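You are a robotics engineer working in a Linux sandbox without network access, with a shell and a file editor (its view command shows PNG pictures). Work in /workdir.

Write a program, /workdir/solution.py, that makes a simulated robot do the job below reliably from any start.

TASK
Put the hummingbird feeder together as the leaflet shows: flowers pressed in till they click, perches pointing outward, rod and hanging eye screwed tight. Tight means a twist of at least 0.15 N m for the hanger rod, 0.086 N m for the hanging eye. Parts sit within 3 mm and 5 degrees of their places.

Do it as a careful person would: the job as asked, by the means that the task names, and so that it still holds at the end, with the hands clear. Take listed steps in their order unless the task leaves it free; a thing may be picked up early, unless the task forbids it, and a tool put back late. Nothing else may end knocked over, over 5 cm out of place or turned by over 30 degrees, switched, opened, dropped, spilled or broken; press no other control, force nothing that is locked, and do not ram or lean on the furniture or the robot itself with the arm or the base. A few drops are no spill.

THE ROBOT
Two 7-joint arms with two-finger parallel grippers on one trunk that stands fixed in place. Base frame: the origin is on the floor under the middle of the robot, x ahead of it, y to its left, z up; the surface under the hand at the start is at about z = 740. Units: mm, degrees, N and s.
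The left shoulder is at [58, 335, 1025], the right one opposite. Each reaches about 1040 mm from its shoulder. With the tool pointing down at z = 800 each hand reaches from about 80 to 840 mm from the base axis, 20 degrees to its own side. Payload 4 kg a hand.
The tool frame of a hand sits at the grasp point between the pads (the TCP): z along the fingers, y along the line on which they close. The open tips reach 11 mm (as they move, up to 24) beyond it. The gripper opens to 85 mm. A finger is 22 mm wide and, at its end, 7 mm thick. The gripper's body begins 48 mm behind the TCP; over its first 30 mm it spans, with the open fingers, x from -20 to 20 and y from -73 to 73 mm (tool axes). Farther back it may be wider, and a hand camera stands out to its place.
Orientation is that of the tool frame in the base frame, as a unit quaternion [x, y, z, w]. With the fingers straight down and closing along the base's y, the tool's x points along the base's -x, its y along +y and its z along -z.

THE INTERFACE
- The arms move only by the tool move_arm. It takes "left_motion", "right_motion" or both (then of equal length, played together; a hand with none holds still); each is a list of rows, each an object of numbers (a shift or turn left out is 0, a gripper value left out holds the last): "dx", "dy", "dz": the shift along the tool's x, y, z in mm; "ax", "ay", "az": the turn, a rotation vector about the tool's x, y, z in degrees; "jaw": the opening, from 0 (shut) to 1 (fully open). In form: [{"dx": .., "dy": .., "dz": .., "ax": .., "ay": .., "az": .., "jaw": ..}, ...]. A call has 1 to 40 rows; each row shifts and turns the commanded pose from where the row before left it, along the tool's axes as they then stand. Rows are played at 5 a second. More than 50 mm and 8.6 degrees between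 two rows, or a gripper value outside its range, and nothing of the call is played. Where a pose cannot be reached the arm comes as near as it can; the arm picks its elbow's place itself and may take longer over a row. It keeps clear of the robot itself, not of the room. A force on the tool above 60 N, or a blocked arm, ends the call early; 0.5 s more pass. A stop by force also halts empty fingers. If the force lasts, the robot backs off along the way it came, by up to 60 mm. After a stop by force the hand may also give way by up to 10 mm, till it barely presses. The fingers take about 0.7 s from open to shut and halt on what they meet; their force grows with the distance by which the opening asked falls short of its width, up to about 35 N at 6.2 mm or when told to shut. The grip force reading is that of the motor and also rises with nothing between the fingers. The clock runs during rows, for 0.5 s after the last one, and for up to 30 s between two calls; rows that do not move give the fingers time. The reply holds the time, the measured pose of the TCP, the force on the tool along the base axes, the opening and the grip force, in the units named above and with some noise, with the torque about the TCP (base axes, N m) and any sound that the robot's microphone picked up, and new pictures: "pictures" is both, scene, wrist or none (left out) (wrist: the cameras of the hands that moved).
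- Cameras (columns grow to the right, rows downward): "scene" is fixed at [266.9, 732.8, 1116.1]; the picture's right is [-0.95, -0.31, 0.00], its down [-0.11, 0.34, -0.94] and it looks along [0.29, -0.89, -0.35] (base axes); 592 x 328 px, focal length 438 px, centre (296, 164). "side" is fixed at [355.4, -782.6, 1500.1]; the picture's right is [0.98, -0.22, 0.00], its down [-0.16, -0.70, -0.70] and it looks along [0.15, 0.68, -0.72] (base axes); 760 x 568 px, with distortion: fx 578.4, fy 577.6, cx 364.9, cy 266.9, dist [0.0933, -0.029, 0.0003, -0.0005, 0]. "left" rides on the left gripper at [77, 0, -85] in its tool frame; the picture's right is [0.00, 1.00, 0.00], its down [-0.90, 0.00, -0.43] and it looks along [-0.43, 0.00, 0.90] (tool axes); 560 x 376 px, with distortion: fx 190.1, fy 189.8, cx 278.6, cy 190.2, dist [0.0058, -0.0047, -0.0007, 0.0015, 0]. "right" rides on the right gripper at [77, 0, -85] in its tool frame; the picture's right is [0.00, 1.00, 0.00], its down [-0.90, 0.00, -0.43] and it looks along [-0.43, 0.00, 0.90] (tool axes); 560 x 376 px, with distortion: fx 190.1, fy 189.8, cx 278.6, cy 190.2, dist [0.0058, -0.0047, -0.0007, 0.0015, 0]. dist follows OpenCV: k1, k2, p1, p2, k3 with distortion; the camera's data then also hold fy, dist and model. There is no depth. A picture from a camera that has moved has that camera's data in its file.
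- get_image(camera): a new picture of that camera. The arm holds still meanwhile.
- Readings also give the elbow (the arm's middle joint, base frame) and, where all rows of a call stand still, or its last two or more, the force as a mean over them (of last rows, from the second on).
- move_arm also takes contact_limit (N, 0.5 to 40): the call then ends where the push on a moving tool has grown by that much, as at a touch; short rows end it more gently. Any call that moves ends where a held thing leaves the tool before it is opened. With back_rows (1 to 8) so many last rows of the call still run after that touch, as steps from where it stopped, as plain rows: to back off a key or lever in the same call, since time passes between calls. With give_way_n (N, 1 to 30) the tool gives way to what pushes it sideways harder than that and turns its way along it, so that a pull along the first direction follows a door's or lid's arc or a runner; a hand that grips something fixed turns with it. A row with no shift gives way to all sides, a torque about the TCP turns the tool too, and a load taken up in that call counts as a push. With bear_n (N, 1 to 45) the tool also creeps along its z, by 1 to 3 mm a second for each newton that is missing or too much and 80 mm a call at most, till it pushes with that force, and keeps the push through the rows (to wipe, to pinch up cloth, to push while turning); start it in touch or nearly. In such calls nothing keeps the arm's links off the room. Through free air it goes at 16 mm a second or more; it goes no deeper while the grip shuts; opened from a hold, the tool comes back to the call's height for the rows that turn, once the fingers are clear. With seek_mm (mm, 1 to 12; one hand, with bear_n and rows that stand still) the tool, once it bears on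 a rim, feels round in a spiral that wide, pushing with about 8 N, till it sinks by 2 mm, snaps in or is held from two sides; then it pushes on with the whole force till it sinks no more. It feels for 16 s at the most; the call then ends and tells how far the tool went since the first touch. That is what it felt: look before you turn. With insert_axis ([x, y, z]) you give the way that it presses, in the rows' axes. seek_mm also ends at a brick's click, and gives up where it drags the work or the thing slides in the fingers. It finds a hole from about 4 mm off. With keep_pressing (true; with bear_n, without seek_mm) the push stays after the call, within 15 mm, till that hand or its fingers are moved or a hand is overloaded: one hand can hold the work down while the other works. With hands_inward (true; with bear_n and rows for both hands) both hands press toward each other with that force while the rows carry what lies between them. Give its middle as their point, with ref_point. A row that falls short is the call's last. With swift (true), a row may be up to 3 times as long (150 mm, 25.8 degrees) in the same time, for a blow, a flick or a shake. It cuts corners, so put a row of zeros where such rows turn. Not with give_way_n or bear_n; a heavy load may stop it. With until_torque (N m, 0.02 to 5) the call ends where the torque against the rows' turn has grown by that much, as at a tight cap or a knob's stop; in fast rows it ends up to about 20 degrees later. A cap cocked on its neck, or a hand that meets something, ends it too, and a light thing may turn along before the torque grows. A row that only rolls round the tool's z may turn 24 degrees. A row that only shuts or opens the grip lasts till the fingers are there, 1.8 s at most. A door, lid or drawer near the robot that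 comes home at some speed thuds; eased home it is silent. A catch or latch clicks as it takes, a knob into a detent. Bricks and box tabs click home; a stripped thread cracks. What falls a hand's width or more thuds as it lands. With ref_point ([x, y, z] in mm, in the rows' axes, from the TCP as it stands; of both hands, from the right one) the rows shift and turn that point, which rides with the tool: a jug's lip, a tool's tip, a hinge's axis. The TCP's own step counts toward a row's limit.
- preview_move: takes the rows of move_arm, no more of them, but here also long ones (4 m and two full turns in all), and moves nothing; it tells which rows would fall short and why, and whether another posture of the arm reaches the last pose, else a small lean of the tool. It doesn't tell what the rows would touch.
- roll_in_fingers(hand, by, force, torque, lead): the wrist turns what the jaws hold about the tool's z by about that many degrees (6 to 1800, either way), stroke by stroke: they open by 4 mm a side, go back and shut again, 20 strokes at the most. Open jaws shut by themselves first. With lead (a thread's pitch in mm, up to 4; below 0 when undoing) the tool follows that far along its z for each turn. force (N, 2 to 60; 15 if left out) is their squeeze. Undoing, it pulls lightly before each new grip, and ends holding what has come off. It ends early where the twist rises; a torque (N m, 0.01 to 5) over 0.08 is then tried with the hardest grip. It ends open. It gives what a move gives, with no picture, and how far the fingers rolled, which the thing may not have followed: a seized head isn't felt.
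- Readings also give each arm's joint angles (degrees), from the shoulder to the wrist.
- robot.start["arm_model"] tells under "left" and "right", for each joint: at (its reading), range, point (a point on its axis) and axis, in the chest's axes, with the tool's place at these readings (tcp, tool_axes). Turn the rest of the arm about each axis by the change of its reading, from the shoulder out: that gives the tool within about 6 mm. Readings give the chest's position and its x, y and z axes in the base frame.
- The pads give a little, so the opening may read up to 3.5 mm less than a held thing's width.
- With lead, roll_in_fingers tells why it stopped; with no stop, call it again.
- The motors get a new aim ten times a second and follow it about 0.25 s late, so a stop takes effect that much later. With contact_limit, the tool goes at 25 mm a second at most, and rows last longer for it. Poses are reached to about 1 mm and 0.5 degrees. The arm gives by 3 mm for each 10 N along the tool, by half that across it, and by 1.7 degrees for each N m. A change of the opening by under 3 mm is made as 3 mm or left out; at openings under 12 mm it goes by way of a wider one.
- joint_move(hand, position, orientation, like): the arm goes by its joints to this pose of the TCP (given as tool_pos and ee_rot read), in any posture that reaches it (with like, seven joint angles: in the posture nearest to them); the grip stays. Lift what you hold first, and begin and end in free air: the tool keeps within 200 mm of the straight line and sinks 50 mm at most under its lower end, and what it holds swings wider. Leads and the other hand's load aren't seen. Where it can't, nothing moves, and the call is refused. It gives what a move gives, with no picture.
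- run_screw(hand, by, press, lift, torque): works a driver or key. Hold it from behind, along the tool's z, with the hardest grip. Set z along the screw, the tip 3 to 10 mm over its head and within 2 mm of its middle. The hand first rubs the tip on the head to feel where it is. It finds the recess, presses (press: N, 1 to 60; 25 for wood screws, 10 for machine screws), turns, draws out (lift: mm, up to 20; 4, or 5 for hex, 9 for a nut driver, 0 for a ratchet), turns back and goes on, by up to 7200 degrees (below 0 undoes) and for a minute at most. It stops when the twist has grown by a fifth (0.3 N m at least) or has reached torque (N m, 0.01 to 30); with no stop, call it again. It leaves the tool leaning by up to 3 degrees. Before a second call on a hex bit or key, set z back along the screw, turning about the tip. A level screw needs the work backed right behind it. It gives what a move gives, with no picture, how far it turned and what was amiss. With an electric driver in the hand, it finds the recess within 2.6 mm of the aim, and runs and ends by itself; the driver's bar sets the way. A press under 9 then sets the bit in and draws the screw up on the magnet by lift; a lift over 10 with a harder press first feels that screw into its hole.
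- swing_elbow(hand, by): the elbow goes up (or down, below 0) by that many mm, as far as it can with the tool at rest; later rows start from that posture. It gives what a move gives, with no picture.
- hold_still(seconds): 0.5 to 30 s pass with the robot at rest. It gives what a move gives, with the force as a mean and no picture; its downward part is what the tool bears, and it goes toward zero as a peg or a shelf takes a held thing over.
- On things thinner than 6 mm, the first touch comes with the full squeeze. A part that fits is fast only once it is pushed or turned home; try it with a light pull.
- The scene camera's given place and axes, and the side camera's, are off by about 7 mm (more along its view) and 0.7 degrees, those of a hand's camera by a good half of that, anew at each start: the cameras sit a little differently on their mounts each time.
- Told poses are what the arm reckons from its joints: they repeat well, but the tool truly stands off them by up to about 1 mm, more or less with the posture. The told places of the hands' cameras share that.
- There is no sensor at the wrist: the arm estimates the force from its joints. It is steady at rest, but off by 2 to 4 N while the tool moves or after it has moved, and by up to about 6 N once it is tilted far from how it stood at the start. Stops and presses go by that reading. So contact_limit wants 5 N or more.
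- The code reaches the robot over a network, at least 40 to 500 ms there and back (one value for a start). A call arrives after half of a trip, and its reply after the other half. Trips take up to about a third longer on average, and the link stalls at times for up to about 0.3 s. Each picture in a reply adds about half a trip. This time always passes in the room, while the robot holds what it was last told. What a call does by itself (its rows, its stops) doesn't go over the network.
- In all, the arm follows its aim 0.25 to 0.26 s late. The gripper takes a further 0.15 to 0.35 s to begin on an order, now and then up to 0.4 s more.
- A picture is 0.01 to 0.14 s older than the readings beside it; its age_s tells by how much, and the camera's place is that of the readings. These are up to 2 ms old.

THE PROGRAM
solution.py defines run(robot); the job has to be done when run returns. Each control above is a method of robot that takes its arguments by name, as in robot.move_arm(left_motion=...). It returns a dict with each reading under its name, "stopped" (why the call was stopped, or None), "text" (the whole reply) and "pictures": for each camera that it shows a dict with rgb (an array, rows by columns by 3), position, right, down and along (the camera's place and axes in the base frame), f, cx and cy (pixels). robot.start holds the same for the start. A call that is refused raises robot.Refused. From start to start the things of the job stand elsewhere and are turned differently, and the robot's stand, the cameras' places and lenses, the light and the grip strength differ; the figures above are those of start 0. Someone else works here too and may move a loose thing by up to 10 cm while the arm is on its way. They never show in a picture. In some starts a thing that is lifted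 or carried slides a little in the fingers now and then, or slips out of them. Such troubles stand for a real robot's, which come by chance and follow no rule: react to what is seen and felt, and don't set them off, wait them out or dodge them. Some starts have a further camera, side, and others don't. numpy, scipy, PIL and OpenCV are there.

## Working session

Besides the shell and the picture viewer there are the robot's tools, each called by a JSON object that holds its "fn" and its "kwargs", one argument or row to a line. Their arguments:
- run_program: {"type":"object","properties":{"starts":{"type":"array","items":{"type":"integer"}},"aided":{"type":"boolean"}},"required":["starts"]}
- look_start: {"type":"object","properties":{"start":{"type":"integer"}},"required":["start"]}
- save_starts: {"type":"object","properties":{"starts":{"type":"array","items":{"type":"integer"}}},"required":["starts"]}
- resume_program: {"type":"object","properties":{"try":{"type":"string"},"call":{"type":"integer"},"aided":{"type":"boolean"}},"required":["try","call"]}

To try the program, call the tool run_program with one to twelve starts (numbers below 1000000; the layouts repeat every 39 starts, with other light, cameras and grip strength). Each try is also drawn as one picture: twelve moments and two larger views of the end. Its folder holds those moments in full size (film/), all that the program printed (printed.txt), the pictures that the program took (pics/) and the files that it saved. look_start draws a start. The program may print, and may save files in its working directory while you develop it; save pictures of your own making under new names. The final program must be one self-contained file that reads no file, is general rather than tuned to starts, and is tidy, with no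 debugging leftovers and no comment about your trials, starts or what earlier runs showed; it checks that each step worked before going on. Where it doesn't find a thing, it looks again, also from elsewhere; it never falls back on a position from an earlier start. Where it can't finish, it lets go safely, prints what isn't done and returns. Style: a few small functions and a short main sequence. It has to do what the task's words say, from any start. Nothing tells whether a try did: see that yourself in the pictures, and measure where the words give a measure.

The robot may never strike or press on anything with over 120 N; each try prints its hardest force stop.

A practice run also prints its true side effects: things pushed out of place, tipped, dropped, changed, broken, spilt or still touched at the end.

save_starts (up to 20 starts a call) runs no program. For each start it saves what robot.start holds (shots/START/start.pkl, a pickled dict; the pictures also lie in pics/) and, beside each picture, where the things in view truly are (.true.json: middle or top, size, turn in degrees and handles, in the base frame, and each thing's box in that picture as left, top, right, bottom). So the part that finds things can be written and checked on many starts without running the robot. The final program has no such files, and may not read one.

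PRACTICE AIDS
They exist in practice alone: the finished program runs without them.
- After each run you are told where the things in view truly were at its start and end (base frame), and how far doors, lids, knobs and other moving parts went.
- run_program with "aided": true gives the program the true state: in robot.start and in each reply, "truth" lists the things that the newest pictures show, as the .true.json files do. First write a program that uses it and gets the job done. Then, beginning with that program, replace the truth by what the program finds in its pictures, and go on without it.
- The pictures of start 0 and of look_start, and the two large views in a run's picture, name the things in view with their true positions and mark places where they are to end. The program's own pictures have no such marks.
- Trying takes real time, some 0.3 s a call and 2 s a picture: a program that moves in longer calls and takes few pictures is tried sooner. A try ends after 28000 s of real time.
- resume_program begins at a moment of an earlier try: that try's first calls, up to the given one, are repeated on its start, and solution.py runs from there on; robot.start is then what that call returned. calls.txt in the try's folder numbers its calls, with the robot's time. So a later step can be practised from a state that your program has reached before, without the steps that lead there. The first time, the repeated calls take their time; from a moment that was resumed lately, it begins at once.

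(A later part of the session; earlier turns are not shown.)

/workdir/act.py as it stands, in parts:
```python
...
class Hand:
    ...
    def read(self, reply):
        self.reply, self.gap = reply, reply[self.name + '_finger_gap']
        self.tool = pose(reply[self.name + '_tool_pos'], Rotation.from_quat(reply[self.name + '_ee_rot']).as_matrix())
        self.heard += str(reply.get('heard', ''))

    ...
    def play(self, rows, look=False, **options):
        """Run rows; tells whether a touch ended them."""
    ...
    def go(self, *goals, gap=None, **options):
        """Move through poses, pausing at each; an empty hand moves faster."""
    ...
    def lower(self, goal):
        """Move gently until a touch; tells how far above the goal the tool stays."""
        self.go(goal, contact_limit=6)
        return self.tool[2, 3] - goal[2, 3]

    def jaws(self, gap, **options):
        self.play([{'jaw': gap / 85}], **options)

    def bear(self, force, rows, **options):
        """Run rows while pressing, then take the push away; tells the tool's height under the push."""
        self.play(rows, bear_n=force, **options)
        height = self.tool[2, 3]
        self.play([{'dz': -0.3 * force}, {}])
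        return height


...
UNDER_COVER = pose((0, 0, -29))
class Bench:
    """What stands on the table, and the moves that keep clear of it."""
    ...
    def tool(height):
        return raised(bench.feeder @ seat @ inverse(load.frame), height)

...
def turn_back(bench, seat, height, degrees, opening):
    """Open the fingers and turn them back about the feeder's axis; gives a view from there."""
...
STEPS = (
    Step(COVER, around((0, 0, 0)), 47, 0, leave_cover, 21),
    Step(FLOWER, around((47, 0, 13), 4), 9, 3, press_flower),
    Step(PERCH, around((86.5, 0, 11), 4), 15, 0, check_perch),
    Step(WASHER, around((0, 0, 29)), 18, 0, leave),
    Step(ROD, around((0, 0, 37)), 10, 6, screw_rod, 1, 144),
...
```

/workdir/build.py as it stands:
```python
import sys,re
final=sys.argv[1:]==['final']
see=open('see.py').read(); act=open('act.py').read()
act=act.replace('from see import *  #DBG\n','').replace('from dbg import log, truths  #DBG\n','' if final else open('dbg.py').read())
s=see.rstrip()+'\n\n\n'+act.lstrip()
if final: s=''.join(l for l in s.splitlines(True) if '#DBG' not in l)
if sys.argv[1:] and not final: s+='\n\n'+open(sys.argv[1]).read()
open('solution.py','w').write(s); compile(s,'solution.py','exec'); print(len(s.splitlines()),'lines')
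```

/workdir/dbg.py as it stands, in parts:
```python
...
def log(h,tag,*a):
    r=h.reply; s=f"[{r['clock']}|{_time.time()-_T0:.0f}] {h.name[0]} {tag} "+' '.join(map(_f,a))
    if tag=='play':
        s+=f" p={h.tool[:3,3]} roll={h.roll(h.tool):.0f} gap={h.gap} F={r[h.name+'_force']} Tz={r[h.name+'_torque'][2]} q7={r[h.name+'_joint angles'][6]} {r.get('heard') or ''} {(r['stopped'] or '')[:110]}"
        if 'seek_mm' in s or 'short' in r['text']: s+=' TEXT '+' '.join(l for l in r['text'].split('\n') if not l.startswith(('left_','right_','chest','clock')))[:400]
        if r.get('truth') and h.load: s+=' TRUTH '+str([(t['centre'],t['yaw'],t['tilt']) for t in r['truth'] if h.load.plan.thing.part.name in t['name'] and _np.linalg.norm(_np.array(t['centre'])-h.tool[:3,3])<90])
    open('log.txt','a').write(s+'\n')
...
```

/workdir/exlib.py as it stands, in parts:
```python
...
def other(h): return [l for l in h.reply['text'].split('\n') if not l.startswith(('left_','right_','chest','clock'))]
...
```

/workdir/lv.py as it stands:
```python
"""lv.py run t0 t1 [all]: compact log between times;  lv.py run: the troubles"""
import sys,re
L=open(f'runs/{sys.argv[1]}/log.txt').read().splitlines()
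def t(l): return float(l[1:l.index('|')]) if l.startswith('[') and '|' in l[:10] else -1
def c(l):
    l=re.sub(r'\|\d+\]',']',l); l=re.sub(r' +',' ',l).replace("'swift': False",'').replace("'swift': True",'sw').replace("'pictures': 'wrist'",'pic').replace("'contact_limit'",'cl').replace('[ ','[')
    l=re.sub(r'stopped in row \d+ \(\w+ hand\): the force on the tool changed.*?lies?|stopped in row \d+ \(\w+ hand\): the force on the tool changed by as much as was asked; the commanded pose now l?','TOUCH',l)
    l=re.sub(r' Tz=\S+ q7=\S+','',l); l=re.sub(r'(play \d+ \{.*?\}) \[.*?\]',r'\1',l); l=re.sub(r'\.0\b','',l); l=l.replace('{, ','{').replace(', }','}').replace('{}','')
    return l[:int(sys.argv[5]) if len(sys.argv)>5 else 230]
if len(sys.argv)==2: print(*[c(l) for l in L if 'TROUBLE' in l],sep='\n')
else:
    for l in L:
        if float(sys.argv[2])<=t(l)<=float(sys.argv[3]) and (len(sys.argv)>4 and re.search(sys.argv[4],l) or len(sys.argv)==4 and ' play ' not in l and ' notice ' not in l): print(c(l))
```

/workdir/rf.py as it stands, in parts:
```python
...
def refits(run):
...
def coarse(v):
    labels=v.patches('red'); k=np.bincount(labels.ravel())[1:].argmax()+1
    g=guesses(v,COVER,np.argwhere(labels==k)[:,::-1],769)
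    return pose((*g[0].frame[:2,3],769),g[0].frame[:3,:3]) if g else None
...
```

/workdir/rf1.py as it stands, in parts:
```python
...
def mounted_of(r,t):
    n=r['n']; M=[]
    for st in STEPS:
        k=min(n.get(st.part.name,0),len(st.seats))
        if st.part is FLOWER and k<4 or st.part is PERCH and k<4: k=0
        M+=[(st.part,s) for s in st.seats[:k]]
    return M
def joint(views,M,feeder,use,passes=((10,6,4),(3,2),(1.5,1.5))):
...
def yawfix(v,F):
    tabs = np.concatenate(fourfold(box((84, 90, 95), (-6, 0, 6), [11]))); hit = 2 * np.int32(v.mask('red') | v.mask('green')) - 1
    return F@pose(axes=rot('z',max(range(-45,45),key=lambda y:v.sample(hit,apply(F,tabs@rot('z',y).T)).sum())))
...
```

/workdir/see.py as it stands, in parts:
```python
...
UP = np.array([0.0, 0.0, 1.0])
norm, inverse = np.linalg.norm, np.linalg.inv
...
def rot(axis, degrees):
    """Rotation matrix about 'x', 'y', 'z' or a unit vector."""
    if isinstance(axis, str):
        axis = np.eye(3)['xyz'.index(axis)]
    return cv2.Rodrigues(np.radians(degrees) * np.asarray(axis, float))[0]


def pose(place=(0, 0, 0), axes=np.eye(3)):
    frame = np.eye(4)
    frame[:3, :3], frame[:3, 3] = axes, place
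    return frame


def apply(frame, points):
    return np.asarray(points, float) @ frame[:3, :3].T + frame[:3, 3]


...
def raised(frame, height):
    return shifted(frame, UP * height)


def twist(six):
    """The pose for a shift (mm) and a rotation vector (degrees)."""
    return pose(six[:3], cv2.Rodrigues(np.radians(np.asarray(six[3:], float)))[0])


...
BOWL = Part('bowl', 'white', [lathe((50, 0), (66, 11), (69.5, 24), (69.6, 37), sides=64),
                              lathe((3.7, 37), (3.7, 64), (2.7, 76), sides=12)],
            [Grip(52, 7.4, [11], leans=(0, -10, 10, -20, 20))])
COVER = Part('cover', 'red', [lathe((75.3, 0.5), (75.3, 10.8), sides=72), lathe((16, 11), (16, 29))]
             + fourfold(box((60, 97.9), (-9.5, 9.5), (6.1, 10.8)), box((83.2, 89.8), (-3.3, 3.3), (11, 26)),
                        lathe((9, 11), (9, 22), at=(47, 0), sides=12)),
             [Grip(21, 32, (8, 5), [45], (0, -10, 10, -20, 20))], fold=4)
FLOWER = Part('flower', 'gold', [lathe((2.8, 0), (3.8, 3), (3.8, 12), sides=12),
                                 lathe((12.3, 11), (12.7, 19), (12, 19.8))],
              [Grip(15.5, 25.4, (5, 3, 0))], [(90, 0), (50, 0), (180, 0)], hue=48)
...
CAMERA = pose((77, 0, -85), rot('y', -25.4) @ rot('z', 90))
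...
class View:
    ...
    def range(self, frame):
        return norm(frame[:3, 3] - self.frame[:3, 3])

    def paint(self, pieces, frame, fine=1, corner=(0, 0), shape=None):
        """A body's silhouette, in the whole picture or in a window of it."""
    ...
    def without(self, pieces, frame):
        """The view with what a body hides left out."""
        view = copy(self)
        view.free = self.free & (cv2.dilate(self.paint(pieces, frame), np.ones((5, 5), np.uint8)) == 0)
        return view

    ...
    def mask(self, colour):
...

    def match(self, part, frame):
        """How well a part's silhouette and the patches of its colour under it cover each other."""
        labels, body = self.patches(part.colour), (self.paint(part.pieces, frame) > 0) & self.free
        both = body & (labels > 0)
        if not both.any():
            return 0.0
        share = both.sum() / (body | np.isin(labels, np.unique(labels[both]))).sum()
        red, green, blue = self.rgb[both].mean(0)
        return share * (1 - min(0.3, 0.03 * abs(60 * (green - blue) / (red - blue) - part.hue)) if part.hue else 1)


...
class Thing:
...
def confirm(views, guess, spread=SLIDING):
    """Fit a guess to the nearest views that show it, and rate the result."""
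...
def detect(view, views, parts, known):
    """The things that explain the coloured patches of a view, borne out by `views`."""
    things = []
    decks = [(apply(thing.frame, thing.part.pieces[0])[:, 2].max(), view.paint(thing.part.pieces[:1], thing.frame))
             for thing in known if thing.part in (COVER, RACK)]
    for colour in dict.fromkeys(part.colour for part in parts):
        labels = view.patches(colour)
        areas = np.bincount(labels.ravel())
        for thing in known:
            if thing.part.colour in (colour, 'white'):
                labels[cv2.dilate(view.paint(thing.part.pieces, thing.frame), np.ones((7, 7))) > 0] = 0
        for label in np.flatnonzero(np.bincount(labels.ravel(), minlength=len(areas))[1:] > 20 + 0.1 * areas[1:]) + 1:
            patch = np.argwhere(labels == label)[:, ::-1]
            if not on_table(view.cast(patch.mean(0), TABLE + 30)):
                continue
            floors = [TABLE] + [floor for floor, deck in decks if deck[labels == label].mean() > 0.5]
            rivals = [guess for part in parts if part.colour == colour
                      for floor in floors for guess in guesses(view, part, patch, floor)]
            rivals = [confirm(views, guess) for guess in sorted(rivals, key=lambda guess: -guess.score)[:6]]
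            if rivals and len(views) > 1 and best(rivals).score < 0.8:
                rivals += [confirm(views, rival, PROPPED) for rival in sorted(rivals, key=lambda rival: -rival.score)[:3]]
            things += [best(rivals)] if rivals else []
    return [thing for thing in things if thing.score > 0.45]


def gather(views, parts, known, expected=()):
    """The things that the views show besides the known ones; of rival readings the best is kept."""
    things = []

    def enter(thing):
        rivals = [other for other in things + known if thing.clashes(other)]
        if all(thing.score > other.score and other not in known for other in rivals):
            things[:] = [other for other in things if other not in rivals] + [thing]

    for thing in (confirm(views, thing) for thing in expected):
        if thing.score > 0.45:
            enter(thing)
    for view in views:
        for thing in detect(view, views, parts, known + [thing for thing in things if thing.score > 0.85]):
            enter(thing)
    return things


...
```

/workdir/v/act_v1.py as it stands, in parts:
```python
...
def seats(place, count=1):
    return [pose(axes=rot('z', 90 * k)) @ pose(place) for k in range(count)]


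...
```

```bash
cd /workdir && sed -i 's/^        if r.get(.truth.) and h.load: s+=.*$/&\n        elif r.get("truth") and "bear_n" in s: s+=" "+truths(h)/' dbg.py && cat > xlib.py <<'EOF'
def resumed(robot, mounts, feeder, yaw, upto, hand=0):
    if 'arm_model' not in robot.start:
        robot.start['arm_model']={'left':{'point':[0,[58,335,0]]},'right':{'point':[0,[58,-335,0]]}}
    b=Bench(robot)
    for h,m in zip(b.hands,mounts): h.mount=twist(np.array(m,float))
    b.hand=b.hands[hand]
    b.feeder=pose((*feeder,769),rot('z',yaw)); b.mounted=[(BOWL,UNDER_COVER)]+[(s.part,seat) for s in STEPS[:upto] for seat in s.seats]
    b.edge=250
    return b
M7=([-0.76,1.7,9.32,0.5,0.12,-0.45],[3.95,-3.32,5.65,-0.27,0.14,-0.44])
def regrip(b,seat,above):
    h,palm=b.hand,80.5
    at=lambda z: pose(apply(b.feeder@seat,UP*(palm+z)),h.aim[:3,:3])
    h.go(at(above+2)); above=h.lower(at(-3))+1; h.jaws(0); return above,at(0)[2,3]
EOF
cat xlib.py > x1.py; cat >> x1.py <<'EOF'
def run(robot):
    b=resumed(robot,M7,(347.7,158.1),23.2,5); h=b.hand; seat=STEPS[4].seats[0]; above=5.3
    for k in range(4):
        above,z=regrip(b,seat,above)
        for j in range(3):
            h.play([{'az':4}]*24+[{}],bear_n=8)
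        log(h,'rod',above,h.tool[2,3]-z)
        h.play([{'dz':-2.4},{}])
        log(h,'spin',turn_back(b,seat,80.5+above,288,32))
EOF
python build.py x1.py
```

```text
1337 lines
```

{"fn": "resume_program", "kwargs": {
  "try": "017_start7",
  "call": 192,
  "aided": true
}}

```text
start 7: the program ran to its end; ended at 634 s after 36 calls; force stops 0; side effects: none; picture: runs/018_start7/film.png
truly, at the start (base frame, mm): nectar bowl middle [703.0, 53.0, 778.0], turned -71.0 degrees; feeder cover middle [501.0, 185.0, 754.0], turned 94.0 degrees; green perch middle [433.0, 20.0, 748.0], turned 175.0 degrees; green perch middle [691.0, -143.0, 748.0], turned 120.0 degrees; green perch middle [621.0, -325.0, 748.0], turned 121.0 degrees; green perch middle [713.0, -225.0, 748.0], turned 48.0 degrees; sealing washer middle [655.0, 223.0, 744.0], turned -115.0 degrees; ant moat middle [532.0, 419.0, 755.0], turned -143.0 degrees; feeder flower middle [588.0, -397.0, 750.0], turned -162.0 degrees; feeder flower middle [707.0, -330.0, 750.0], turned -1.0 degrees; feeder flower middle [352.0, -111.0, 750.0], turned -44.0 degrees; feeder flower middle [483.0, -274.0, 750.0], turned -162.0 degrees; hanger rod middle [642.0, 303.0, 804.0], turned -73.0 degrees; hanging eye middle [622.0, -81.0, 752.0], turned 176.0 degrees
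truly, at the end (base frame, mm): nectar bowl middle [358.0, 156.0, 778.0], turned 175.0 degrees; feeder cover middle [358.0, 156.0, 783.0], turned 21.0 degrees; green perch middle [264.0, 198.0, 788.0], turned 155.0 degrees; green perch middle [400.0, 249.0, 788.0], turned 65.0 degrees; green perch middle [315.0, 62.0, 788.0], turned -116.0 degrees; green perch middle [451.0, 113.0, 788.0], turned -25.0 degrees; sealing washer middle [358.0, 156.0, 802.0], turned 162.0 degrees; ant moat middle [532.0, 419.0, 755.0], turned -143.0 degrees; feeder flower middle [377.0, 199.0, 792.0], turned -140.0 degrees; feeder flower middle [401.0, 137.0, 792.0], turned 3.0 degrees; feeder flower middle [339.0, 113.0, 792.0], turned -53.0 degrees; feeder flower middle [315.0, 175.0, 792.0], turned -131.0 degrees; hanger rod middle [358.0, 156.0, 870.0], turned 45.0 degrees; hanging eye middle [622.0, -81.0, 752.0], turned 176.0 degrees
```

```bash
cd /workdir; python lv.py 018_start7 0 900 'bear|refit|rod ' 260 | sed 's/play 25 //'
```

```text
[523.7] l {'bear_n': 8} p=[348. 157.7 887.6] roll=227 gap=17.3 F=[-3, 0.7, 6.6] TRUE cover [348, 158, 784] y22 t0 perch [0, 0, 0, 0] rod[349, 158, 872]y108
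[529.4] l {'bear_n': 8} p=[349.9 158.1 887.4] roll=130 gap=17.3 F=[0.7, 2, 8] TRUE cover [350, 158, 784] y20 t0 perch [0, 0, -1, 0] rod[350, 157, 871]y12
[535.1] l {'bear_n': 8} p=[350.4 156.6 887.2] roll=35 gap=17.3 F=[2.7, -0.3, 7.8] TRUE cover [351, 156, 784] y18 t0 perch [0, 0, 0, 0] rod[350, 157, 871]y-84
[535.1] l rod 5.30 0.70
[543.7] l refit [2.78 -1.43 0. 0. 0. 0.16] 1.00 [350.79 157.61] 18.36 TRUE cover [351, 157, 783] y19 t0 perch [0, -1, -1, 0] rod[351, 157, 871]y-84
[553.9] l {'bear_n': 8} p=[351.6 157.4 886.6] roll=227 gap=17.3 F=[-2.5, -1.2, 6.4] TRUE cover [351, 157, 783] y18 t0 perch [0, 0, 0, 1] rod[351, 157, 871]y-179
[559.8] l {'bear_n': 8} p=[352.3 157.4 886.3] roll=131 gap=17.3 F=[-0.9, 0.1, 5.8] TRUE cover [352, 158, 783] y17 t0 perch [0, 0, -1, 0] rod[352, 158, 870]y93
[565.5] l {'bear_n': 8} p=[352.4 157.7 886.3] roll=35 gap=17.3 F=[0.2, -0.8, 6.4] TRUE cover [354, 158, 783] y11 t0 perch [0, -1, -1, 0] rod[354, 158, 870]y85
[565.5] l rod 4.60 -0.20
[573.7] l refit [3.06 0.27 0. 0. 0. 0.92] 1.00 [353.77 158.37] 10.28 TRUE cover [353, 158, 783] y10 t0 perch [0, 0, 0, 0] rod[353, 158, 870]y84
[583.7] l {'bear_n': 8} p=[355.4 157.9 886.6] roll=226 gap=17.3 F=[0.1, -0.3, 5.7] TRUE cover [355, 158, 783] y4 t0 perch [0, 0, -1, 0] rod[355, 158, 870]y77
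[589.4] l {'bear_n': 8} p=[355.3 157.7 886.5] roll=130 gap=17.3 F=[0.4, 0.1, 5.7] TRUE cover [355, 158, 783] y1 t0 perch [0, 0, -1, 0] rod[355, 158, 870]y73
[595.1] l {'bear_n': 8} p=[356.3 157.5 886.5] roll=34 gap=17.3 F=[1.6, 0, 7.4] TRUE cover [357, 157, 783] y84 t0 perch [0, -1, -1, 0] rod[357, 157, 870]y65
[595.1] l rod 4.30 0.00
[603.4] l refit [2.97 -0.38 0. 0. 0. 2.21] 1.00 [356.64 157.55] -6.52 TRUE cover [356, 157, 783] y83 t0 perch [0, 0, -1, 0] rod[356, 157, 870]y65
[613.6] l {'bear_n': 8} p=[358.2 157.3 886.4] roll=225 gap=17.3 F=[0.2, 1.1, 7.6] TRUE cover [359, 157, 783] y77 t0 perch [0, 0, -1, 0] rod[359, 157, 870]y58
[619.3] l {'bear_n': 8} p=[358.2 156.5 886.5] roll=129 gap=17.3 F=[1.3, -0.7, 8] TRUE cover [358, 156, 783] y69 t0 perch [0, -1, -1, 0] rod[358, 156, 870]y49
[625] l {'bear_n': 8} p=[358.9 156.3 886.4] roll=34 gap=17.3 F=[1, -0.2, 9.8] TRUE cover [358, 156, 783] y66 t0 perch [0, -1, -1, 0] rod[358, 156, 870]y46
[625] l rod 4.10 -0.10
[633.6] l refit [1.95 -0.21 0. 0. 0. 1.48] 1.00 [358.31 156.51] -24.03 TRUE cover [358, 156, 783] y66 t0 perch [-1, -1, -2, -1] rod[358, 156, 870]y45
```

```bash
cd /workdir && cat xlib.py > x2.py; cat >> x2.py <<'EOF'
def run(robot):
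    b=resumed(robot,M7,(347.7,158.1),23.2,5); h=b.hand; seat=STEPS[4].seats[0]; above=5.3
    for az,n,f in ((24,12,8),(6,38,8),(6,38,8),(4,15,30),(4,15,30),(6,38,14),(8,36,8),(24,12,8)):
        above,z=regrip(b,seat,above)
        log(h,'rod',az,n,f,above,h.bear(f,[{'az':az}]*n+[{}]*2)-z)
        log(h,'spin',turn_back(b,seat,80.5+above,az*n,32))
EOF
python build.py x2.py
```

```text
1334 lines
```

{"fn": "resume_program", "kwargs": {
  "try": "017_start7",
  "call": 192,
  "aided": true
}}

```text
start 7: the program ran to its end; ended at 667 s after 56 calls; force stops 0; side effects: none; picture: runs/019_start7/film.png
truly, at the start (base frame, mm): nectar bowl middle [703.0, 53.0, 778.0], turned -71.0 degrees; feeder cover middle [501.0, 185.0, 754.0], turned 94.0 degrees; green perch middle [433.0, 20.0, 748.0], turned 175.0 degrees; green perch middle [691.0, -143.0, 748.0], turned 120.0 degrees; green perch middle [621.0, -325.0, 748.0], turned 121.0 degrees; green perch middle [713.0, -225.0, 748.0], turned 48.0 degrees; sealing washer middle [655.0, 223.0, 744.0], turned -115.0 degrees; ant moat middle [532.0, 419.0, 755.0], turned -143.0 degrees; feeder flower middle [588.0, -397.0, 750.0], turned -162.0 degrees; feeder flower middle [707.0, -330.0, 750.0], turned -1.0 degrees; feeder flower middle [352.0, -111.0, 750.0], turned -44.0 degrees; feeder flower middle [483.0, -274.0, 750.0], turned -162.0 degrees; hanger rod middle [642.0, 303.0, 804.0], turned -73.0 degrees; hanging eye middle [622.0, -81.0, 752.0], turned 176.0 degrees
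truly, at the end (base frame, mm): nectar bowl middle [361.0, 163.0, 778.0], turned 140.0 degrees; feeder cover middle [361.0, 163.0, 783.0], turned -13.0 degrees; green perch middle [306.0, 249.0, 788.0], turned 128.0 degrees; green perch middle [448.0, 219.0, 788.0], turned 38.0 degrees; green perch middle [275.0, 107.0, 788.0], turned -141.0 degrees; green perch middle [417.0, 76.0, 788.0], turned -51.0 degrees; sealing washer middle [361.0, 163.0, 802.0], turned 128.0 degrees; ant moat middle [532.0, 419.0, 755.0], turned -143.0 degrees; feeder flower middle [401.0, 188.0, 792.0], turned -174.0 degrees; feeder flower middle [386.0, 123.0, 792.0], turned -31.0 degrees; feeder flower middle [321.0, 138.0, 792.0], turned -87.0 degrees; feeder flower middle [337.0, 203.0, 792.0], turned -165.0 degrees; hanger rod middle [361.0, 163.0, 870.0], turned 0.0 degrees; hanging eye middle [622.0, -81.0, 752.0], turned 176.0 degrees
```

```bash
cd /workdir; python lv.py 019_start7 0 900 'bear|refit|rod ' 260
```

```text
[526.5] l play 14 {'bear_n': 8} p=[347.8 157.4 886.9] roll=34 gap=17.3 F=[-0.3, 1, 9.4] TRUE cover [348, 157, 783] y23 t0 perch [0, -1, -1, 0] rod[348, 157, 871]y-84
[527.7] l rod 24 12 8 5.30 0.40
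[534.8] l refit [0.77 -0.02 0. 0. 0. 1.34] 1.00 [348.43 158.36] 22.54 TRUE cover [348, 157, 783] y23 t0 perch [0, -1, -1, 0] rod[348, 157, 871]y-84
[548] l play 40 {'bear_n': 8} p=[350. 157.3 886.3] roll=95 gap=17.3 F=[0.6, -0.8, 7.6] TRUE cover [350, 157, 783] y86 t0 perch [1, 1, 0, 1] rod[350, 157, 870]y71
[549.1] l rod 6 38 8 4.50 -0.20
[555.5] l refit [0.54 0. 0. 0. 0. 1.53] 0.99 [348.97 158.32] -3.93 TRUE cover [349, 157, 783] y86 t0 perch [1, 0, 0, 1] rod[349, 158, 870]y70
[568.4] l play 40 {'bear_n': 8} p=[349.6 157.6 886.6] roll=95 gap=17.3 F=[0, -0.2, 8.6] TRUE cover [350, 158, 783] y55 t0 perch [1, 1, 1, 1] rod[350, 158, 870]y38
[569.5] l rod 6 38 8 4.30 0.10
[575.7] l refit [0.53 1.89 0. 0. 0. 0.99] 1.00 [350.51 159.54] -34.93 TRUE cover [350, 159, 783] y55 t0 perch [0, 1, 0, 0] rod[350, 159, 870]y37
[584.3] l play 17 {'bear_n': 30} p=[353.6 159.8 886.2] roll=262 gap=17.3 F=[-1.5, 2.4, 30.7] TRUE cover [353, 160, 783] y49 t0 perch [0, 0, 1, 0] rod[354, 160, 870]y21
[585.4] l rod 4 15 30 4.10 -0.30
[589.5] l refit [1.96 2.81 0. 0. 0. -0.34] 1.00 [353.83 160.38] -41.27 TRUE cover [354, 160, 783] y49 t0 perch [0, 0, 0, 0] rod[354, 160, 870]y20
[597.9] l play 17 {'bear_n': 30} p=[356.4 161.1 886.3] roll=261 gap=17.3 F=[-3.4, 4.9, 29.4] TRUE cover [357, 162, 783] y42 t0 perch [1, 1, 0, 0] rod[357, 162, 870]y13
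[599] l rod 4 15 30 4.00 -0.20
[603.1] l refit [0.51 3.97 0. 0. 0. 1.02] 1.00 [357.17 162.58] -48.26 TRUE cover [357, 162, 783] y42 t0 perch [0, 0, 0, 0] rod[357, 162, 870]y12
[616.2] l play 40 {'bear_n': 14} p=[359.9 162.6 886.4] roll=93 gap=17.3 F=[-1.7, 1.4, 13.7] TRUE cover [360, 163, 783] y35 t0 perch [0, -1, 0, 0] rod[360, 163, 870]y4
[617.3] l rod 6 38 14 4.10 -0.10
[624] l refit [1.34 3.05 0. 0. 0. -2.44] 1.00 [360.42 163.33] -55.69 TRUE cover [360, 163, 783] y34 t0 perch [1, 0, 1, 0] rod[360, 163, 870]y4
[637.1] l play 38 {'bear_n': 8} p=[361.1 163.9 886.6] roll=31 gap=17.3 F=[-1.8, 0.3, 8.1] TRUE cover [363, 164, 783] y64 t0 perch [6, 4, 5, 5] rod[363, 164, 870]y123
[638.2] l rod 8 36 8 4.20 0.10
[645.3] l refit [1.02 1.85 0. 0. 0. 0.24] 1.00 [362.16 164.53] -26.45 TRUE cover [362, 164, 783] y64 t0 perch [5, 4, 5, 5] rod[362, 164, 870]y123
[658.2] l play 14 {'bear_n': 8} p=[362.7 162.8 886.4] roll=31 gap=17.3 F=[-1.8, -0.5, 7.1] TRUE cover [361, 163, 783] y32 t0 perch [7, 7, 7, 7] rod[362, 163, 870]y1
[659.3] l rod 24 12 8 4.20 -0.10
[666.4] l refit [0.46 -0.78 0. 0. 0. 1.34] 1.00 [361.72 163.73] -58.11 TRUE cover [361, 163, 783] y32 t0 perch [6, 6, 7, 7] rod[361, 163, 870]y0
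```

```bash
cd /workdir && grep -v TRUE runs/019_start7/log.txt | cut -c1-170 | sed -n 1,32p; echo; python lv.py 017_start10 195 345 . 250 | grep -v notice | sed -n 1,45p
```

```text
[514.7|17] l play 3 {'swift': True} [-0.5  -0.08 -0.1  -0.06 -0.09 -0.  ] p=[347.8 157.6 893.9] roll=323 gap=32.0 F=[-0.8, 0.0, -0.4] Tz=-0.34 q7=-86.1  
[516.0|21] l play 3 {'contact_limit': 6, 'swift': False} [-0.29 -0.31 -4.3  -0.08  0.09  0.16] p=[347.5 157.7 887.8] roll=323 gap=32.0 F=[-0.5, -1.0, 0.1] Tz=-0.2 q7=-85.
[518.0|30] l play 1 {} [ 0.13 -0.06 -0.1   0.09 -0.07  0.  ] p=[347.4 157.8 887.9] roll=323 gap=17.3 F=[-0.8, -0.9, -0.6] Tz=-0.2 q7=-85.6  
[527.7|90] l play 2 {} [ 0.2   0.11 -0.52  0.12 -0.11  0.  ] p=[347.6 157.5 887. ] roll=34 gap=17.3 F=[1.3, -2.3, 1.8] Tz=-0.22 q7=148.6  
[527.7|90] l rod 24 12 8 5.30 0.40
[529.0|96] l play 1 {} [-0.37  0.25 -0.36 -0.25 -0.43 -0.  ] p=[348.1 157.7 887. ] roll=35 gap=32.0 F=[1.5, 0.6, 2.0] Tz=-0.22 q7=147.9  
[534.8|110] l play 23 {'swift': True, 'pictures': 'wrist'} [ 0.07 -0.19 -0.2  -0.38  0.26  0.1 ] p=[347.5 158.1 892. ] roll=323 gap=32.0 F=[0.5, -1.0, 0.1] Tz=-0.26 q7=-8
[534.8|110] l spin -2
[536.4|113] l play 3 {'swift': True} [ 0.05 -0.87 -0.4  -0.26  0.18  0.07] p=[347.6 158.1 894.2] roll=323 gap=32.0 F=[0.6, -0.5, -0.2] Tz=-0.2 q7=-87.1  
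[537.7|117] l play 3 {'contact_limit': 6, 'swift': False} [-0.45 -0.08 -3.5  -0.18  0.13  0.05] p=[348.5 157.9 887. ] roll=323 gap=32.0 F=[-0.9, -0.4, 0.2] Tz=-0.23 q7=-8
[539.3|123] l play 1 {} [-0.02 -0.22 -0.1   0.07  0.09  0.  ] p=[348.3 157.8 887.1] roll=323 gap=17.3 F=[-0.7, -0.7, -0.2] Tz=-0.18 q7=-86.5  
[549.1|167] l play 2 {} [ 0.09  0.84 -0.59  0.1   0.06  0.1 ] p=[349.2 157.6 887. ] roll=95 gap=17.3 F=[2.9, -1.6, 1.6] Tz=-0.14 q7=94.7  
[549.1|167] l rod 6 38 8 4.50 -0.20
[550.6|172] l play 1 {} [ 0.12  1.35 -0.12 -0.56  0.19  0.23] p=[348.5 157.9 886.7] roll=94 gap=32.0 F=[1.6, -1.5, 0.9] Tz=-0.09 q7=95.1  
[555.5|182] l play 19 {'swift': True, 'pictures': 'wrist'} [ 1.8  -0.94  1.3   0.32  0.47  0.27] p=[346.9 159.7 889.7] roll=322 gap=32.0 F=[0.0, 0.7, -1.0] Tz=-0.2 q7=-88
[555.5|182] l spin -28
[557.1|185] l play 3 {'swift': True} [-0.81 -0.17  0.49 -0.   -0.    0.09] p=[349.1 157.5 892.5] roll=322 gap=32.0 F=[0.0, 0.8, 0.0] Tz=-0.28 q7=-89.4  
[558.4|188] l play 3 {'contact_limit': 6, 'swift': False} [-0.11 -0.25 -3.3  -0.16 -0.03  0.07] p=[348.8 158.1 886.8] roll=323 gap=32.0 F=[0.1, -1.1, 1.7] Tz=-0.31 q7=-88
[559.7|193] l play 1 {} [-0.02 -0.22  0.    0.16  0.03  0.  ] p=[348.6 158.  886.8] roll=322 gap=17.3 F=[-0.8, -1.3, 1.6] Tz=-0.32 q7=-88.8  
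[569.5|235] l play 2 {} [-0.13  0.18 -0.28 -0.1  -0.06  0.41] p=[349.5 157.8 886.7] roll=95 gap=17.3 F=[1.3, -2.7, 2.0] Tz=-0.06 q7=94.1  
[569.5|235] l rod 6 38 8 4.30 0.10
[570.9|239] l play 1 {} [-0.14  0.48 -0.09 -0.13  0.05  0.29] p=[349.2 158.  886.6] roll=94 gap=32.0 F=[2.1, -1.5, 4.5] Tz=-0.16 q7=94.1  
[575.7|249] l play 19 {'swift': True, 'pictures': 'wrist'} [-0.07 -0.42  2.3   0.19 -0.13  0.49] p=[348.6 158.1 888.5] roll=322 gap=32.0 F=[0.5, 0.1, -1.0] Tz=-0.07 q7=-8
[575.7|249] l spin -32
[577.3|252] l play 3 {'swift': True} [ 0.19 -0.05 -0.8  -0.    0.    0.  ] p=[350.4 159.7 893.6] roll=322 gap=32.0 F=[-1.1, -0.4, -1.3] Tz=-0.11 q7=-87.6  
[578.6|257] l play 3 {'contact_limit': 6, 'swift': False} [ 0.11  0.13 -3.1  -0.09  0.07  0.  ] p=[350.6 159.7 886.6] roll=322 gap=32.0 F=[-0.2, -0.8, 0.7] Tz=-0.17 q7=-8
[580.2|261] l play 1 {} [-0.08 -0.35 -0.1   0.09 -0.07  0.  ] p=[350.3 159.5 886.7] roll=322 gap=17.3 F=[-0.8, -1.2, 0.1] Tz=-0.14 q7=-86.1  
[585.4|275] l play 2 {} [-0.22  0.05 -0.41  0.06  0.15  0.67] p=[353.5 159.6 886.4] roll=261 gap=17.3 F=[0.8, 0.4, 6.7] Tz=-0.03 q7=-39.8  
[585.4|275] l rod 4 15 30 4.10 -0.30
[587.1|279] l play 1 {} [-0.31  0.16 -0.38  0.04  0.1   0.57] p=[353.5 159.4 886.5] roll=261 gap=32.0 F=[-1.2, -0.9, -1.0] Tz=-0.12 q7=-39.8  
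[589.5|283] l play 8 {'swift': True, 'pictures': 'wrist'} [ 1.07 -2.39  2.4   0.24  0.95  0.42] p=[347.9 159.7 888.2] roll=322 gap=32.0 F=[1.2, -0.6, -1.1] Tz=-0.09 q7=-8
[589.5|284] l spin -6

[196] r play 3  p=[472.1 22.7 828.2] roll=161 gap=25.1 F=[0.6, -0.9, -1] TRUTH [([408, 40, 792], -92, 0), ([455, -42, 792], -4, 0), ([472, 22, 804], 16, 1)]
[197.4] r play 3 {cl: 6} p=[472.4 23.4 818.1] roll=161 gap=25.1 F=[0.9, -1.1, -1] TOUCH TRUTH [([408, 40, 792], -92, 0), ([455, -42, 792], -4, 0), ([472, 23, 793], 16, 1)]
[197.4] r inserted flower 3.60
[198.6] r play 1  p=[472.3 23.4 818. ] roll=161 gap=37.2 F=[0.9, -0.9, -2.1] TRUTH [([408, 40, 792], -92, 0), ([455, -42, 792], -4, 0), ([472, 23, 793], 16, 0)]
[200.6] r play 7 {sw} p=[472.7 23.5 832.2] roll=161 gap=37.2 F=[0.7, 0, -0.8] 
[202] r play 1  p=[472.8 23.5 832.2] roll=161 gap=0 F=[0.6, 0.1, -0.8] 
[204] r play 7 {'bear_n': 25} p=[474.6 24.7 825.4] roll=161 gap=0 F=[-1.6, -3.3, 24.6] snap 
[205] r play 2  p=[474.3 24.4 825.6] roll=161 gap=0 F=[0.1, -2.4, 13.7] 
[205] r pressed -0.78 snap
[205] r plan cost 9.3 right perch[649.6 -323.8 740. ] y84 t0 s0.91 w16 hc0 lean 0 roll 97 -> [506. 43. 780.] t0 seat
[208.4] r play 10 {sw, pic} p=[573.1 -365.7 866.3] roll=93 gap=28.1 F=[0.9, 0.2, -1.7] 
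[209.9] r play 4 {sw, pic} p=[644.5 -371.9 849.9] roll=93 gap=28.1 F=[0.9, -0.6, -1.1] 
[209.9] r plan cost 7.6 right perch[648.8 -323.8 740. ] y84 t0 s0.93 w16 hc0 lean 0 roll 98 -> [388. 74. 780.] t0 seat
[213] r play 6 {sw} p=[647.8 -323.5 785.2] roll=98 gap=28.1 F=[1.2, 0, -0.5] 
[214.7] r play 3 {cl: 6} p=[648.6 -324.1 767.8] roll=97 gap=28.1 F=[0.9, -0.3, -0.4] 
[215.9] r play 1 {pic} p=[648.7 -324.1 767.9] roll=97 gap=16 F=[0.9, -0.3, -0.3] 
[215.9] r in hand [-0.03 -0.14 0. 0. 0.14 -0. ] 0.94
[219.1] r play 19 {pic} p=[474.8 -59.5 860.4] roll=106 gap=0 F=[1.2, -0.4, -1] stopped in row 12 (right hand): the held thing left the tool; the commanded pose is now the measured one TRUTH []
[219.1] r TROUBLE a part slipped out of the fingers
[220.4] r play 1  p=[474.7 -59.3 860.5] roll=106 gap=12.2 F=[1.4, -0.6, -0.8] 
[222.3] r play 6 {sw, pic} p=[520.7 -79.2 940.1] roll=52 gap=85.1 F=[0.9, 0.2, -0.8] 
[224.9] r play 9 {sw, pic} p=[447.8 -101.7 939.7] roll=154 gap=85.1 F=[0.9, -0.1, -0.8] 
[224.9] r find feeder cover[431.6 -0.1 769. ] y31 t0 s0.85 cover[431.5 -0.2 769. ] y30 t0 s1.00
[224.9] r plan cost 9.1 right perch[497.2 -416.6 740. ] y-137 t0 s0.81 w16 hc0 lean 0 roll 127 -> [357. -44. 780.] t0 seat
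[228.2] r play 7 {sw, pic} p=[414. -398.2 875.6] roll=127 gap=28.1 F=[1.1, 0.4, -0.6] 
[229.8] r play 4 {sw, pic} p=[461.8 -449.5 850.6] roll=122 gap=28.1 F=[1.4, 0.2, -1.3] 
[229.8] r plan cost 7.7 right perch[497.6 -416.5 740. ] y-137 t0 s0.87 w16 hc0 lean 0 roll 127 -> [476. -75. 780.] t0 seat
[232.9] r play 6 {sw} p=[498.2 -416.6 785.9] roll=127 gap=28.1 F=[1.2, -0.5, -0.1] 
[234.7] r play 3 {cl: 6} p=[498.2 -416.6 767.8] roll=127 gap=28.1 F=[1.4, -0.7, 0.6] 
[235.8] r play 1 {pic} p=[498.2 -416.6 767.9] roll=127 gap=16 F=[1.3, -0.7, 0.8] 
[235.8] r in hand [-0.58 -0.64 0. 0. -0.16 0. ] 0.81
[239.6] r play 15 {pic} p=[475.1 -73.7 846.6] roll=92 gap=16 F=[1.1, -0.7, -0.3] TRUTH [([484, -89, 827], -60, 0)]
[239.6] r in hand [-0.72 0.18 -0. 0. 0.26 -0. ] 1.00
[239.6] r slide [-0.13 0.82 -0.01 -0. 0.42 -0. ]
[239.6] r refit [-0.17 -0.14 0. 0. 0. 0.01] 0.98
[241] r play 3  p=[475.5 -74.1 825.7] roll=91 gap=16 F=[0.9, -0.8, -0.6] TRUTH [([484, -89, 804], -59, 4)]
[242.3] r play 3 {cl: 6} p=[475.7 -74.5 817.4] roll=91 gap=16 F=[0.8, -0.4, -0.7] TRUTH [([515, -106, 748], 49, 0), ([485, -89, 796], -59, 4)]
[243.1] r play 1 {pic} p=[475.8 -74.5 817.6] roll=91 gap=16 F=[1, -0.4, -0.6] TRUTH [([515, -106, 748], 49, 0), ([485, -89, 796], -59, 4)]
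[243.1] r refit [0.24 0.37 0. 0. 0. 0.17] 0.89
[244.6] r play 3 {cl: 6} p=[475.9 -74.4 809.4] roll=91 gap=16 F=[1.2, -0.4, 2.2] TRUTH [([515, -106, 748], 49, 0), ([485, -89, 787], -59, 4)]
[244.6] r inserted perch 1.10
[245.8] r play 1  p=[475.8 -74.4 808.3] roll=91 gap=28.5 F=[0.6, -0.3, 0] TRUTH [([515, -106, 748], 49, 0), ([484, -89, 788], -59, 0)]
[247.4] r play 5 {sw, pic} p=[500.6 -116.2 890.1] roll=85 gap=28.5 F=[0.3, -0.9, -1.5] 
[247.4] r refit [0.17 -0.43 0. 0. 0. -0.36] 0.82
[247.4] r perch [-0.31 -0.17 0. 0. 0. 1.63] 0.49
```

```bash
cd /workdir && python lv.py 017_start10 247 420 'plan|TROUBLE|notice|inserted|find' 420 | sed 's/\[leaflet.*//' | cut -c1-330
```

```text
[247.4] r plan cost 9.1 right perch[451.2 -358.5 740. ] y90 t0 s0.83 w16 hc0 lean 0 roll 87 -> [388. 74. 780.] t0 seat
[251.6] r notice [moat[754. 441.3 740. ] y-4 t0 s0.93; perch[772.5 89. 740. ] y146 t0 s0.85; eye[658.2 119.7 751.7] y62 t90 s0.72; rod[825.5 317.9 740. ] y-11 t0 s0.73; washer[300.8 -593.8 752.9] y42 t90 s0.49; washer[1024.3 -362.7 752.9] y164 t90 s0.49; washer[411.4 -569.9 752.9] y47 t90 s0.48; washer[836. -673.9 752.9] y135 t9
[251.6] r plan cost 8.3 right perch[451. -358.7 740. ] y90 t0 s0.89 w16 hc0 lean 0 roll 87 -> [388. 74. 780.] t0 seat
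[266.8] r inserted perch 0.10
[269.6] r plan cost 12.7 left perch[772.5 89. 740. ] y146 t0 s0.85 w16 hc0 lean 10 roll 163 -> [506. 44. 780.] t0 seat
[276.8] l notice [moat[754. 441.3 740. ] y-4 t0 s0.93; washer[300.8 -593.8 752.9] y42 t90 s0.49; washer[1024.3 -362.7 752.9] y164 t90 s0.49; washer[411.4 -569.9 752.9] y47 t90 s0.48; washer[836. -673.9 752.9] y135 t90 s0.47; washer[561.1 78.9 740. ] y-1 t0 s0.91; perch[504.6 -117.1 740. ] y49 t0 s0.87; washer[194. -700.1 752.9] 
[276.8] l plan cost 10.2 left perch[774. 88.9 740. ] y145 t0 s0.83 w16 hc0 lean 10 roll 163 -> [506. 44. 780.] t0 seat
[292.4] l inserted perch 0.20
[295.4] l plan None
[337.4] r find feeder cover[432.4 1. 768.5] y32 t0 s0.64 cover[433.2 1.7 769. ] y32 t0 s1.00
[337.4] r notice [washer[562. 79.5 740. ] y5 t0 s0.89; rod[826. 317.1 740. ] y3 t0 s0.83; eye[658.4 119.3 751.7] y63 t90 s0.73; moat[754.1 441.1 740. ] y-0 t0 s1.00] 
[337.4] r plan None
[337.4] r TROUBLE found no way to take the perch
[351.6] r find feeder cover[432.4 1. 769. ] y32 t0 s0.00 cover[432.4 1. 769. ] y32 t0 s1.00
[351.6] r notice [washer[562. 79.5 740. ] y5 t0 s0.89; rod[826. 317.1 740. ] y3 t0 s0.83; eye[658.4 119.3 751.7] y63 t90 s0.73; moat[754.1 441.1 740. ] y-0 t0 s1.00] 
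[351.6] r plan None
[385.3] r find feeder cover[432.2 1.1 769. ] y32 t0 s0.77 cover[432.4 1. 769. ] y32 t0 s1.00
[385.3] r notice [moat[753.8 441.1 740. ] y-4 t0 s1.00; rod[825. 317.7 740. ] y6 t0 s0.92; perch[504.9 -117. 740. ] y49 t0 s0.53; washer[561.2 79.3 740. ] y0 t0 s0.61; eye[658.5 117.3 755. ] y72 t108 s0.78] 
[385.3] r plan cost 22.8 right perch[504.9 -117. 740. ] y49 t0 s0.53 w16 hc5.4 lean 5 roll 243 -> [359. -44. 780.] t0 seat
[402.3] r notice [moat[753.8 441.1 740. ] y-4 t0 s1.00; rod[825. 317.7 740. ] y6 t0 s0.92; eye[658.5 117.3 755. ] y72 t108 s0.78; perch[504.7 -117.2 740. ] y49 t0 s0.66; washer[561.6 79.4 740. ] y3 t0 s0.85] 
[402.3] r plan cost 21 right perch[504.7 -117.2 740. ] y49 t0 s0.66 w16 hc5.4 lean 5 roll 243 -> [359. -44. 780.] t0 seat
```

```bash
cd /workdir && python - <<'EOF'
def sub(s,a,b,n=1):
    assert s.count(a)==n,(a,s.count(a)); return s.replace(a,b)
s=open('see.py').read()
s=sub(s,'''    for thing in (confirm(views, thing) for thing in expected):
        if thing.score > 0.45:
            enter(thing)
    for view in views:
        for thing in detect(view, views, parts, known + [thing for thing in things if thing.score > 0.85]):
            enter(thing)
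    return things
''','''    for colour in dict.fromkeys(part.colour for part in parts):
        clear = views
        for thing in known:
            if thing.part.colour == colour:  # its patches would run together with those of a neighbour
                clear = [view.without(thing.part.pieces, thing.frame) for view in clear]
        for thing in expected:
            if thing.part.colour == colour:
                enter(confirm(clear, thing))
        for view in views:
            sure = [thing for thing in things if thing.score > 0.85]
            for thing in detect(view, clear, [part for part in parts if part.colour == colour], known + sure):
                enter(thing)
    return things
''')
s=sub(s,'''        if all(thing.score > other.score and other not in known for other in rivals):''','''        if thing.score > 0.45 and all(thing.score > other.score and other not in known for other in rivals):''')
s=sub(s,'''    return [thing for thing in things if thing.score > 0.45]
''','''    return things
''')
s=sub(s,'''    def match(self, part, frame):''','''    def fills(self, part, frame):
        """The share of a part's silhouette that has its colour."""
        body = (self.paint(part.pieces, frame) > 0) & self.free
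        return self.mask(part.colour)[body].sum() / (body.sum() + 20)

    def match(self, part, frame):''')
open('see.py','w').write(s)
EOF
cat > rf2.py <<'EOF'
from rf1 import *
for run,t0,t1 in (('017_start7',360,800),('017_start2',380,900),('017_start10',480,600),('017_start9',350,900),('017_start4',320,500)):
    for r in refits(run):
        if not t0<=r['t']<=t1: continue
        v=view(r); M=mounted_of(r,r['t']); F=coarse(v)
        if F is None: F=pose((*(v.told@inverse(CAMERA))[:2,3],769))
        for _ in range(2): F=yawfix(v,F); F,sup,_=joint([v],M,F,(COVER,FLOWER))
        print(run,r['t'],list(r['n'].values())[3:],r['load'],f'{sup[-1]:.2f}',*[f"{st.part.name} {[round(float(v.fills(st.part,raised(F@s,st.proud/2))),2) for s in st.seats]}" for st in STEPS[1:]])
EOF
python rf2.py | awk 'NR%3==0' | cut -c1-190
```

```text
Traceback (most recent call last):
  File "/workdir/rf2.py", line 7, in <module>
    for _ in range(2): F=yawfix(v,F); F,sup,_=joint([v],M,F,(COVER,FLOWER))
                                              ~~~~~^^^^^^^^^^^^^^^^^^^^^^^^
  File "/workdir/rf1.py", line 18, in joint
    v=without(v,part.pieces,feeder@seat)
  File "/workdir/rf1.py", line 4, in without
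    view=copy(view); view.free=view.free.copy(); view.hide(pieces,frame); return view
                                                 ^^^^^^^^^
AttributeError: 'View' object has no attribute 'hide'
```

```bash
cd /workdir && sed -i 's/    view=copy(view); view.free=view.free.copy(); view.hide(pieces,frame); return view/    return view.without(pieces,frame)/' rf1.py && python rf2.py | awk 'NR%3==0' | cut -c1-190
```

```text
017_start7 434.3 [1, 1] False 1.00 flower [0.97, 0.96, 0.79, 0.96] perch [0.69, 0.55, 0.0, 0.65] washer [0.0] rod [0.88] moat [0.06] eye [0.27]
017_start7 493.7 [1, 1] False 1.00 flower [0.97, 0.96, 0.79, 0.96] perch [0.7, 0.58, 0.0, 0.64] washer [0.0] rod [0.89] moat [0.05] eye [0.28]
017_start7 553.5 [1, 1] False 0.99 flower [0.96, 0.97, 0.96, 0.93] perch [0.59, 0.72, 0.7, 0.35] washer [0.0] rod [0.88] moat [0.03] eye [0.44]
017_start7 638.6 [1, 1, 1] True 1.00 flower [0.94, 0.93, 0.05, 0.31] perch [0.56, 0.58, 0.32, 0.52] washer [0.0] rod [0.29] moat [0.82] eye [0.49]
017_start7 685.8 [1, 1, 1, 1] False 1.00 flower [0.94, 0.93, 0.04, 0.92] perch [0.63, 0.43, 0.0, 0.5] washer [0.0] rod [0.39] moat [0.7] eye [0.82]
017_start7 731.4 [1, 1, 1, 1] False 1.00 flower [0.94, 0.94, 0.03, 0.35] perch [0.59, 0.53, 0.19, 0.59] washer [0.0] rod [0.42] moat [0.69] eye [0.72]
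017_start2 397.7 [1] True 0.99 flower [0.92, 0.94, 0.94, 0.92] perch [0.62, 0.68, 0.59, 0.27] washer [0.26] rod [0.7] moat [0.36] eye [0.7]
017_start2 460.0 [1, 1] False 1.00 flower [0.95, 0.97, 0.94, 0.89] perch [0.68, 0.76, 0.64, 0.52] washer [0.01] rod [0.86] moat [0.07] eye [0.31]
017_start2 522.1 [1, 1] False 1.00 flower [0.95, 0.96, 0.95, 0.93] perch [0.67, 0.76, 0.64, 0.51] washer [0.0] rod [0.88] moat [0.06] eye [0.41]
017_start2 584.0 [1, 1] False 1.00 flower [0.96, 0.96, 0.89, 0.82] perch [0.66, 0.59, 0.35, 0.5] washer [0.0] rod [0.77] moat [0.11] eye [0.44]
017_start2 724.4 [1, 1, 2] True 1.00 flower [0.93, 0.92, 0.0, 0.91] perch [0.61, 0.53, 0.11, 0.52] washer [0.0] rod [0.31] moat [0.86] eye [0.44]
017_start2 774.9 [1, 1, 2, 1] False 1.00 flower [0.92, 0.93, 0.0, 0.92] perch [0.62, 0.48, 0.0, 0.58] washer [0.0] rod [0.4] moat [0.71] eye [0.78]
017_start2 823.7 [1, 1, 2, 1] False 1.00 flower [0.94, 0.92, 0.0, 0.89] perch [0.64, 0.54, 0.0, 0.52] washer [0.0] rod [0.43] moat [0.71] eye [0.78]
017_start10 485.2 [1] True 0.99 flower [0.92, 0.94, 0.93, 0.91] perch [0.66, 0.62, 0.46, 0.43] washer [0.23] rod [0.56] moat [0.35] eye [0.68]
017_start10 558.6 [1, 1] False 0.59 flower [0.91, 0.91, 0.67, 0.23] perch [0.45, 0.53, 0.0, 0.0] washer [0.0] rod [0.52] moat [0.11] eye [0.0]
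017_start9 417.4 [1, 1] False 1.00 flower [0.96, 0.97, 0.95, 0.95] perch [0.7, 0.76, 0.61, 0.19] washer [0.0] rod [0.94] moat [0.06] eye [0.28]
017_start9 474.6 [1, 1] False 1.00 flower [0.96, 0.97, 0.96, 0.92] perch [0.68, 0.73, 0.61, 0.22] washer [0.0] rod [0.88] moat [0.05] eye [0.32]
017_start9 530.8 [1, 1] False 1.00 flower [0.97, 0.96, 0.84, 0.89] perch [0.65, 0.57, 0.32, 0.58] washer [0.0] rod [0.8] moat [0.08] eye [0.33]
017_start9 660.9 [1, 1, 1] True 1.00 flower [0.93, 0.92, 0.0, 0.91] perch [0.59, 0.48, 0.08, 0.49] washer [0.0] rod [0.34] moat [0.85] eye [0.42]
017_start9 707.0 [1, 1, 1, 1] False 1.00 flower [0.93, 0.92, 0.0, 0.93] perch [0.61, 0.43, 0.0, 0.5] washer [0.0] rod [0.28] moat [0.72] eye [0.58]
017_start9 751.1 [1, 1, 1, 1] False 1.00 flower [0.94, 0.94, 0.0, 0.69] perch [0.62, 0.51, 0.04, 0.56] washer [0.0] rod [0.43] moat [0.7] eye [0.72]
017_start4 327.8 [] True 1.00 flower [0.55, 0.97, 0.97, 0.96] perch [0.57, 0.68, 0.71, 0.64] washer [0.13] rod [0.13] moat [0.01] eye [0.0]
017_start4 443.7 [1, 2] False 0.77 flower [0.96, 0.96, 0.94, 0.95] perch [0.65, 0.64, 0.49, 0.42] washer [0.0] rod [0.54] moat [0.14] eye [0.34]
```

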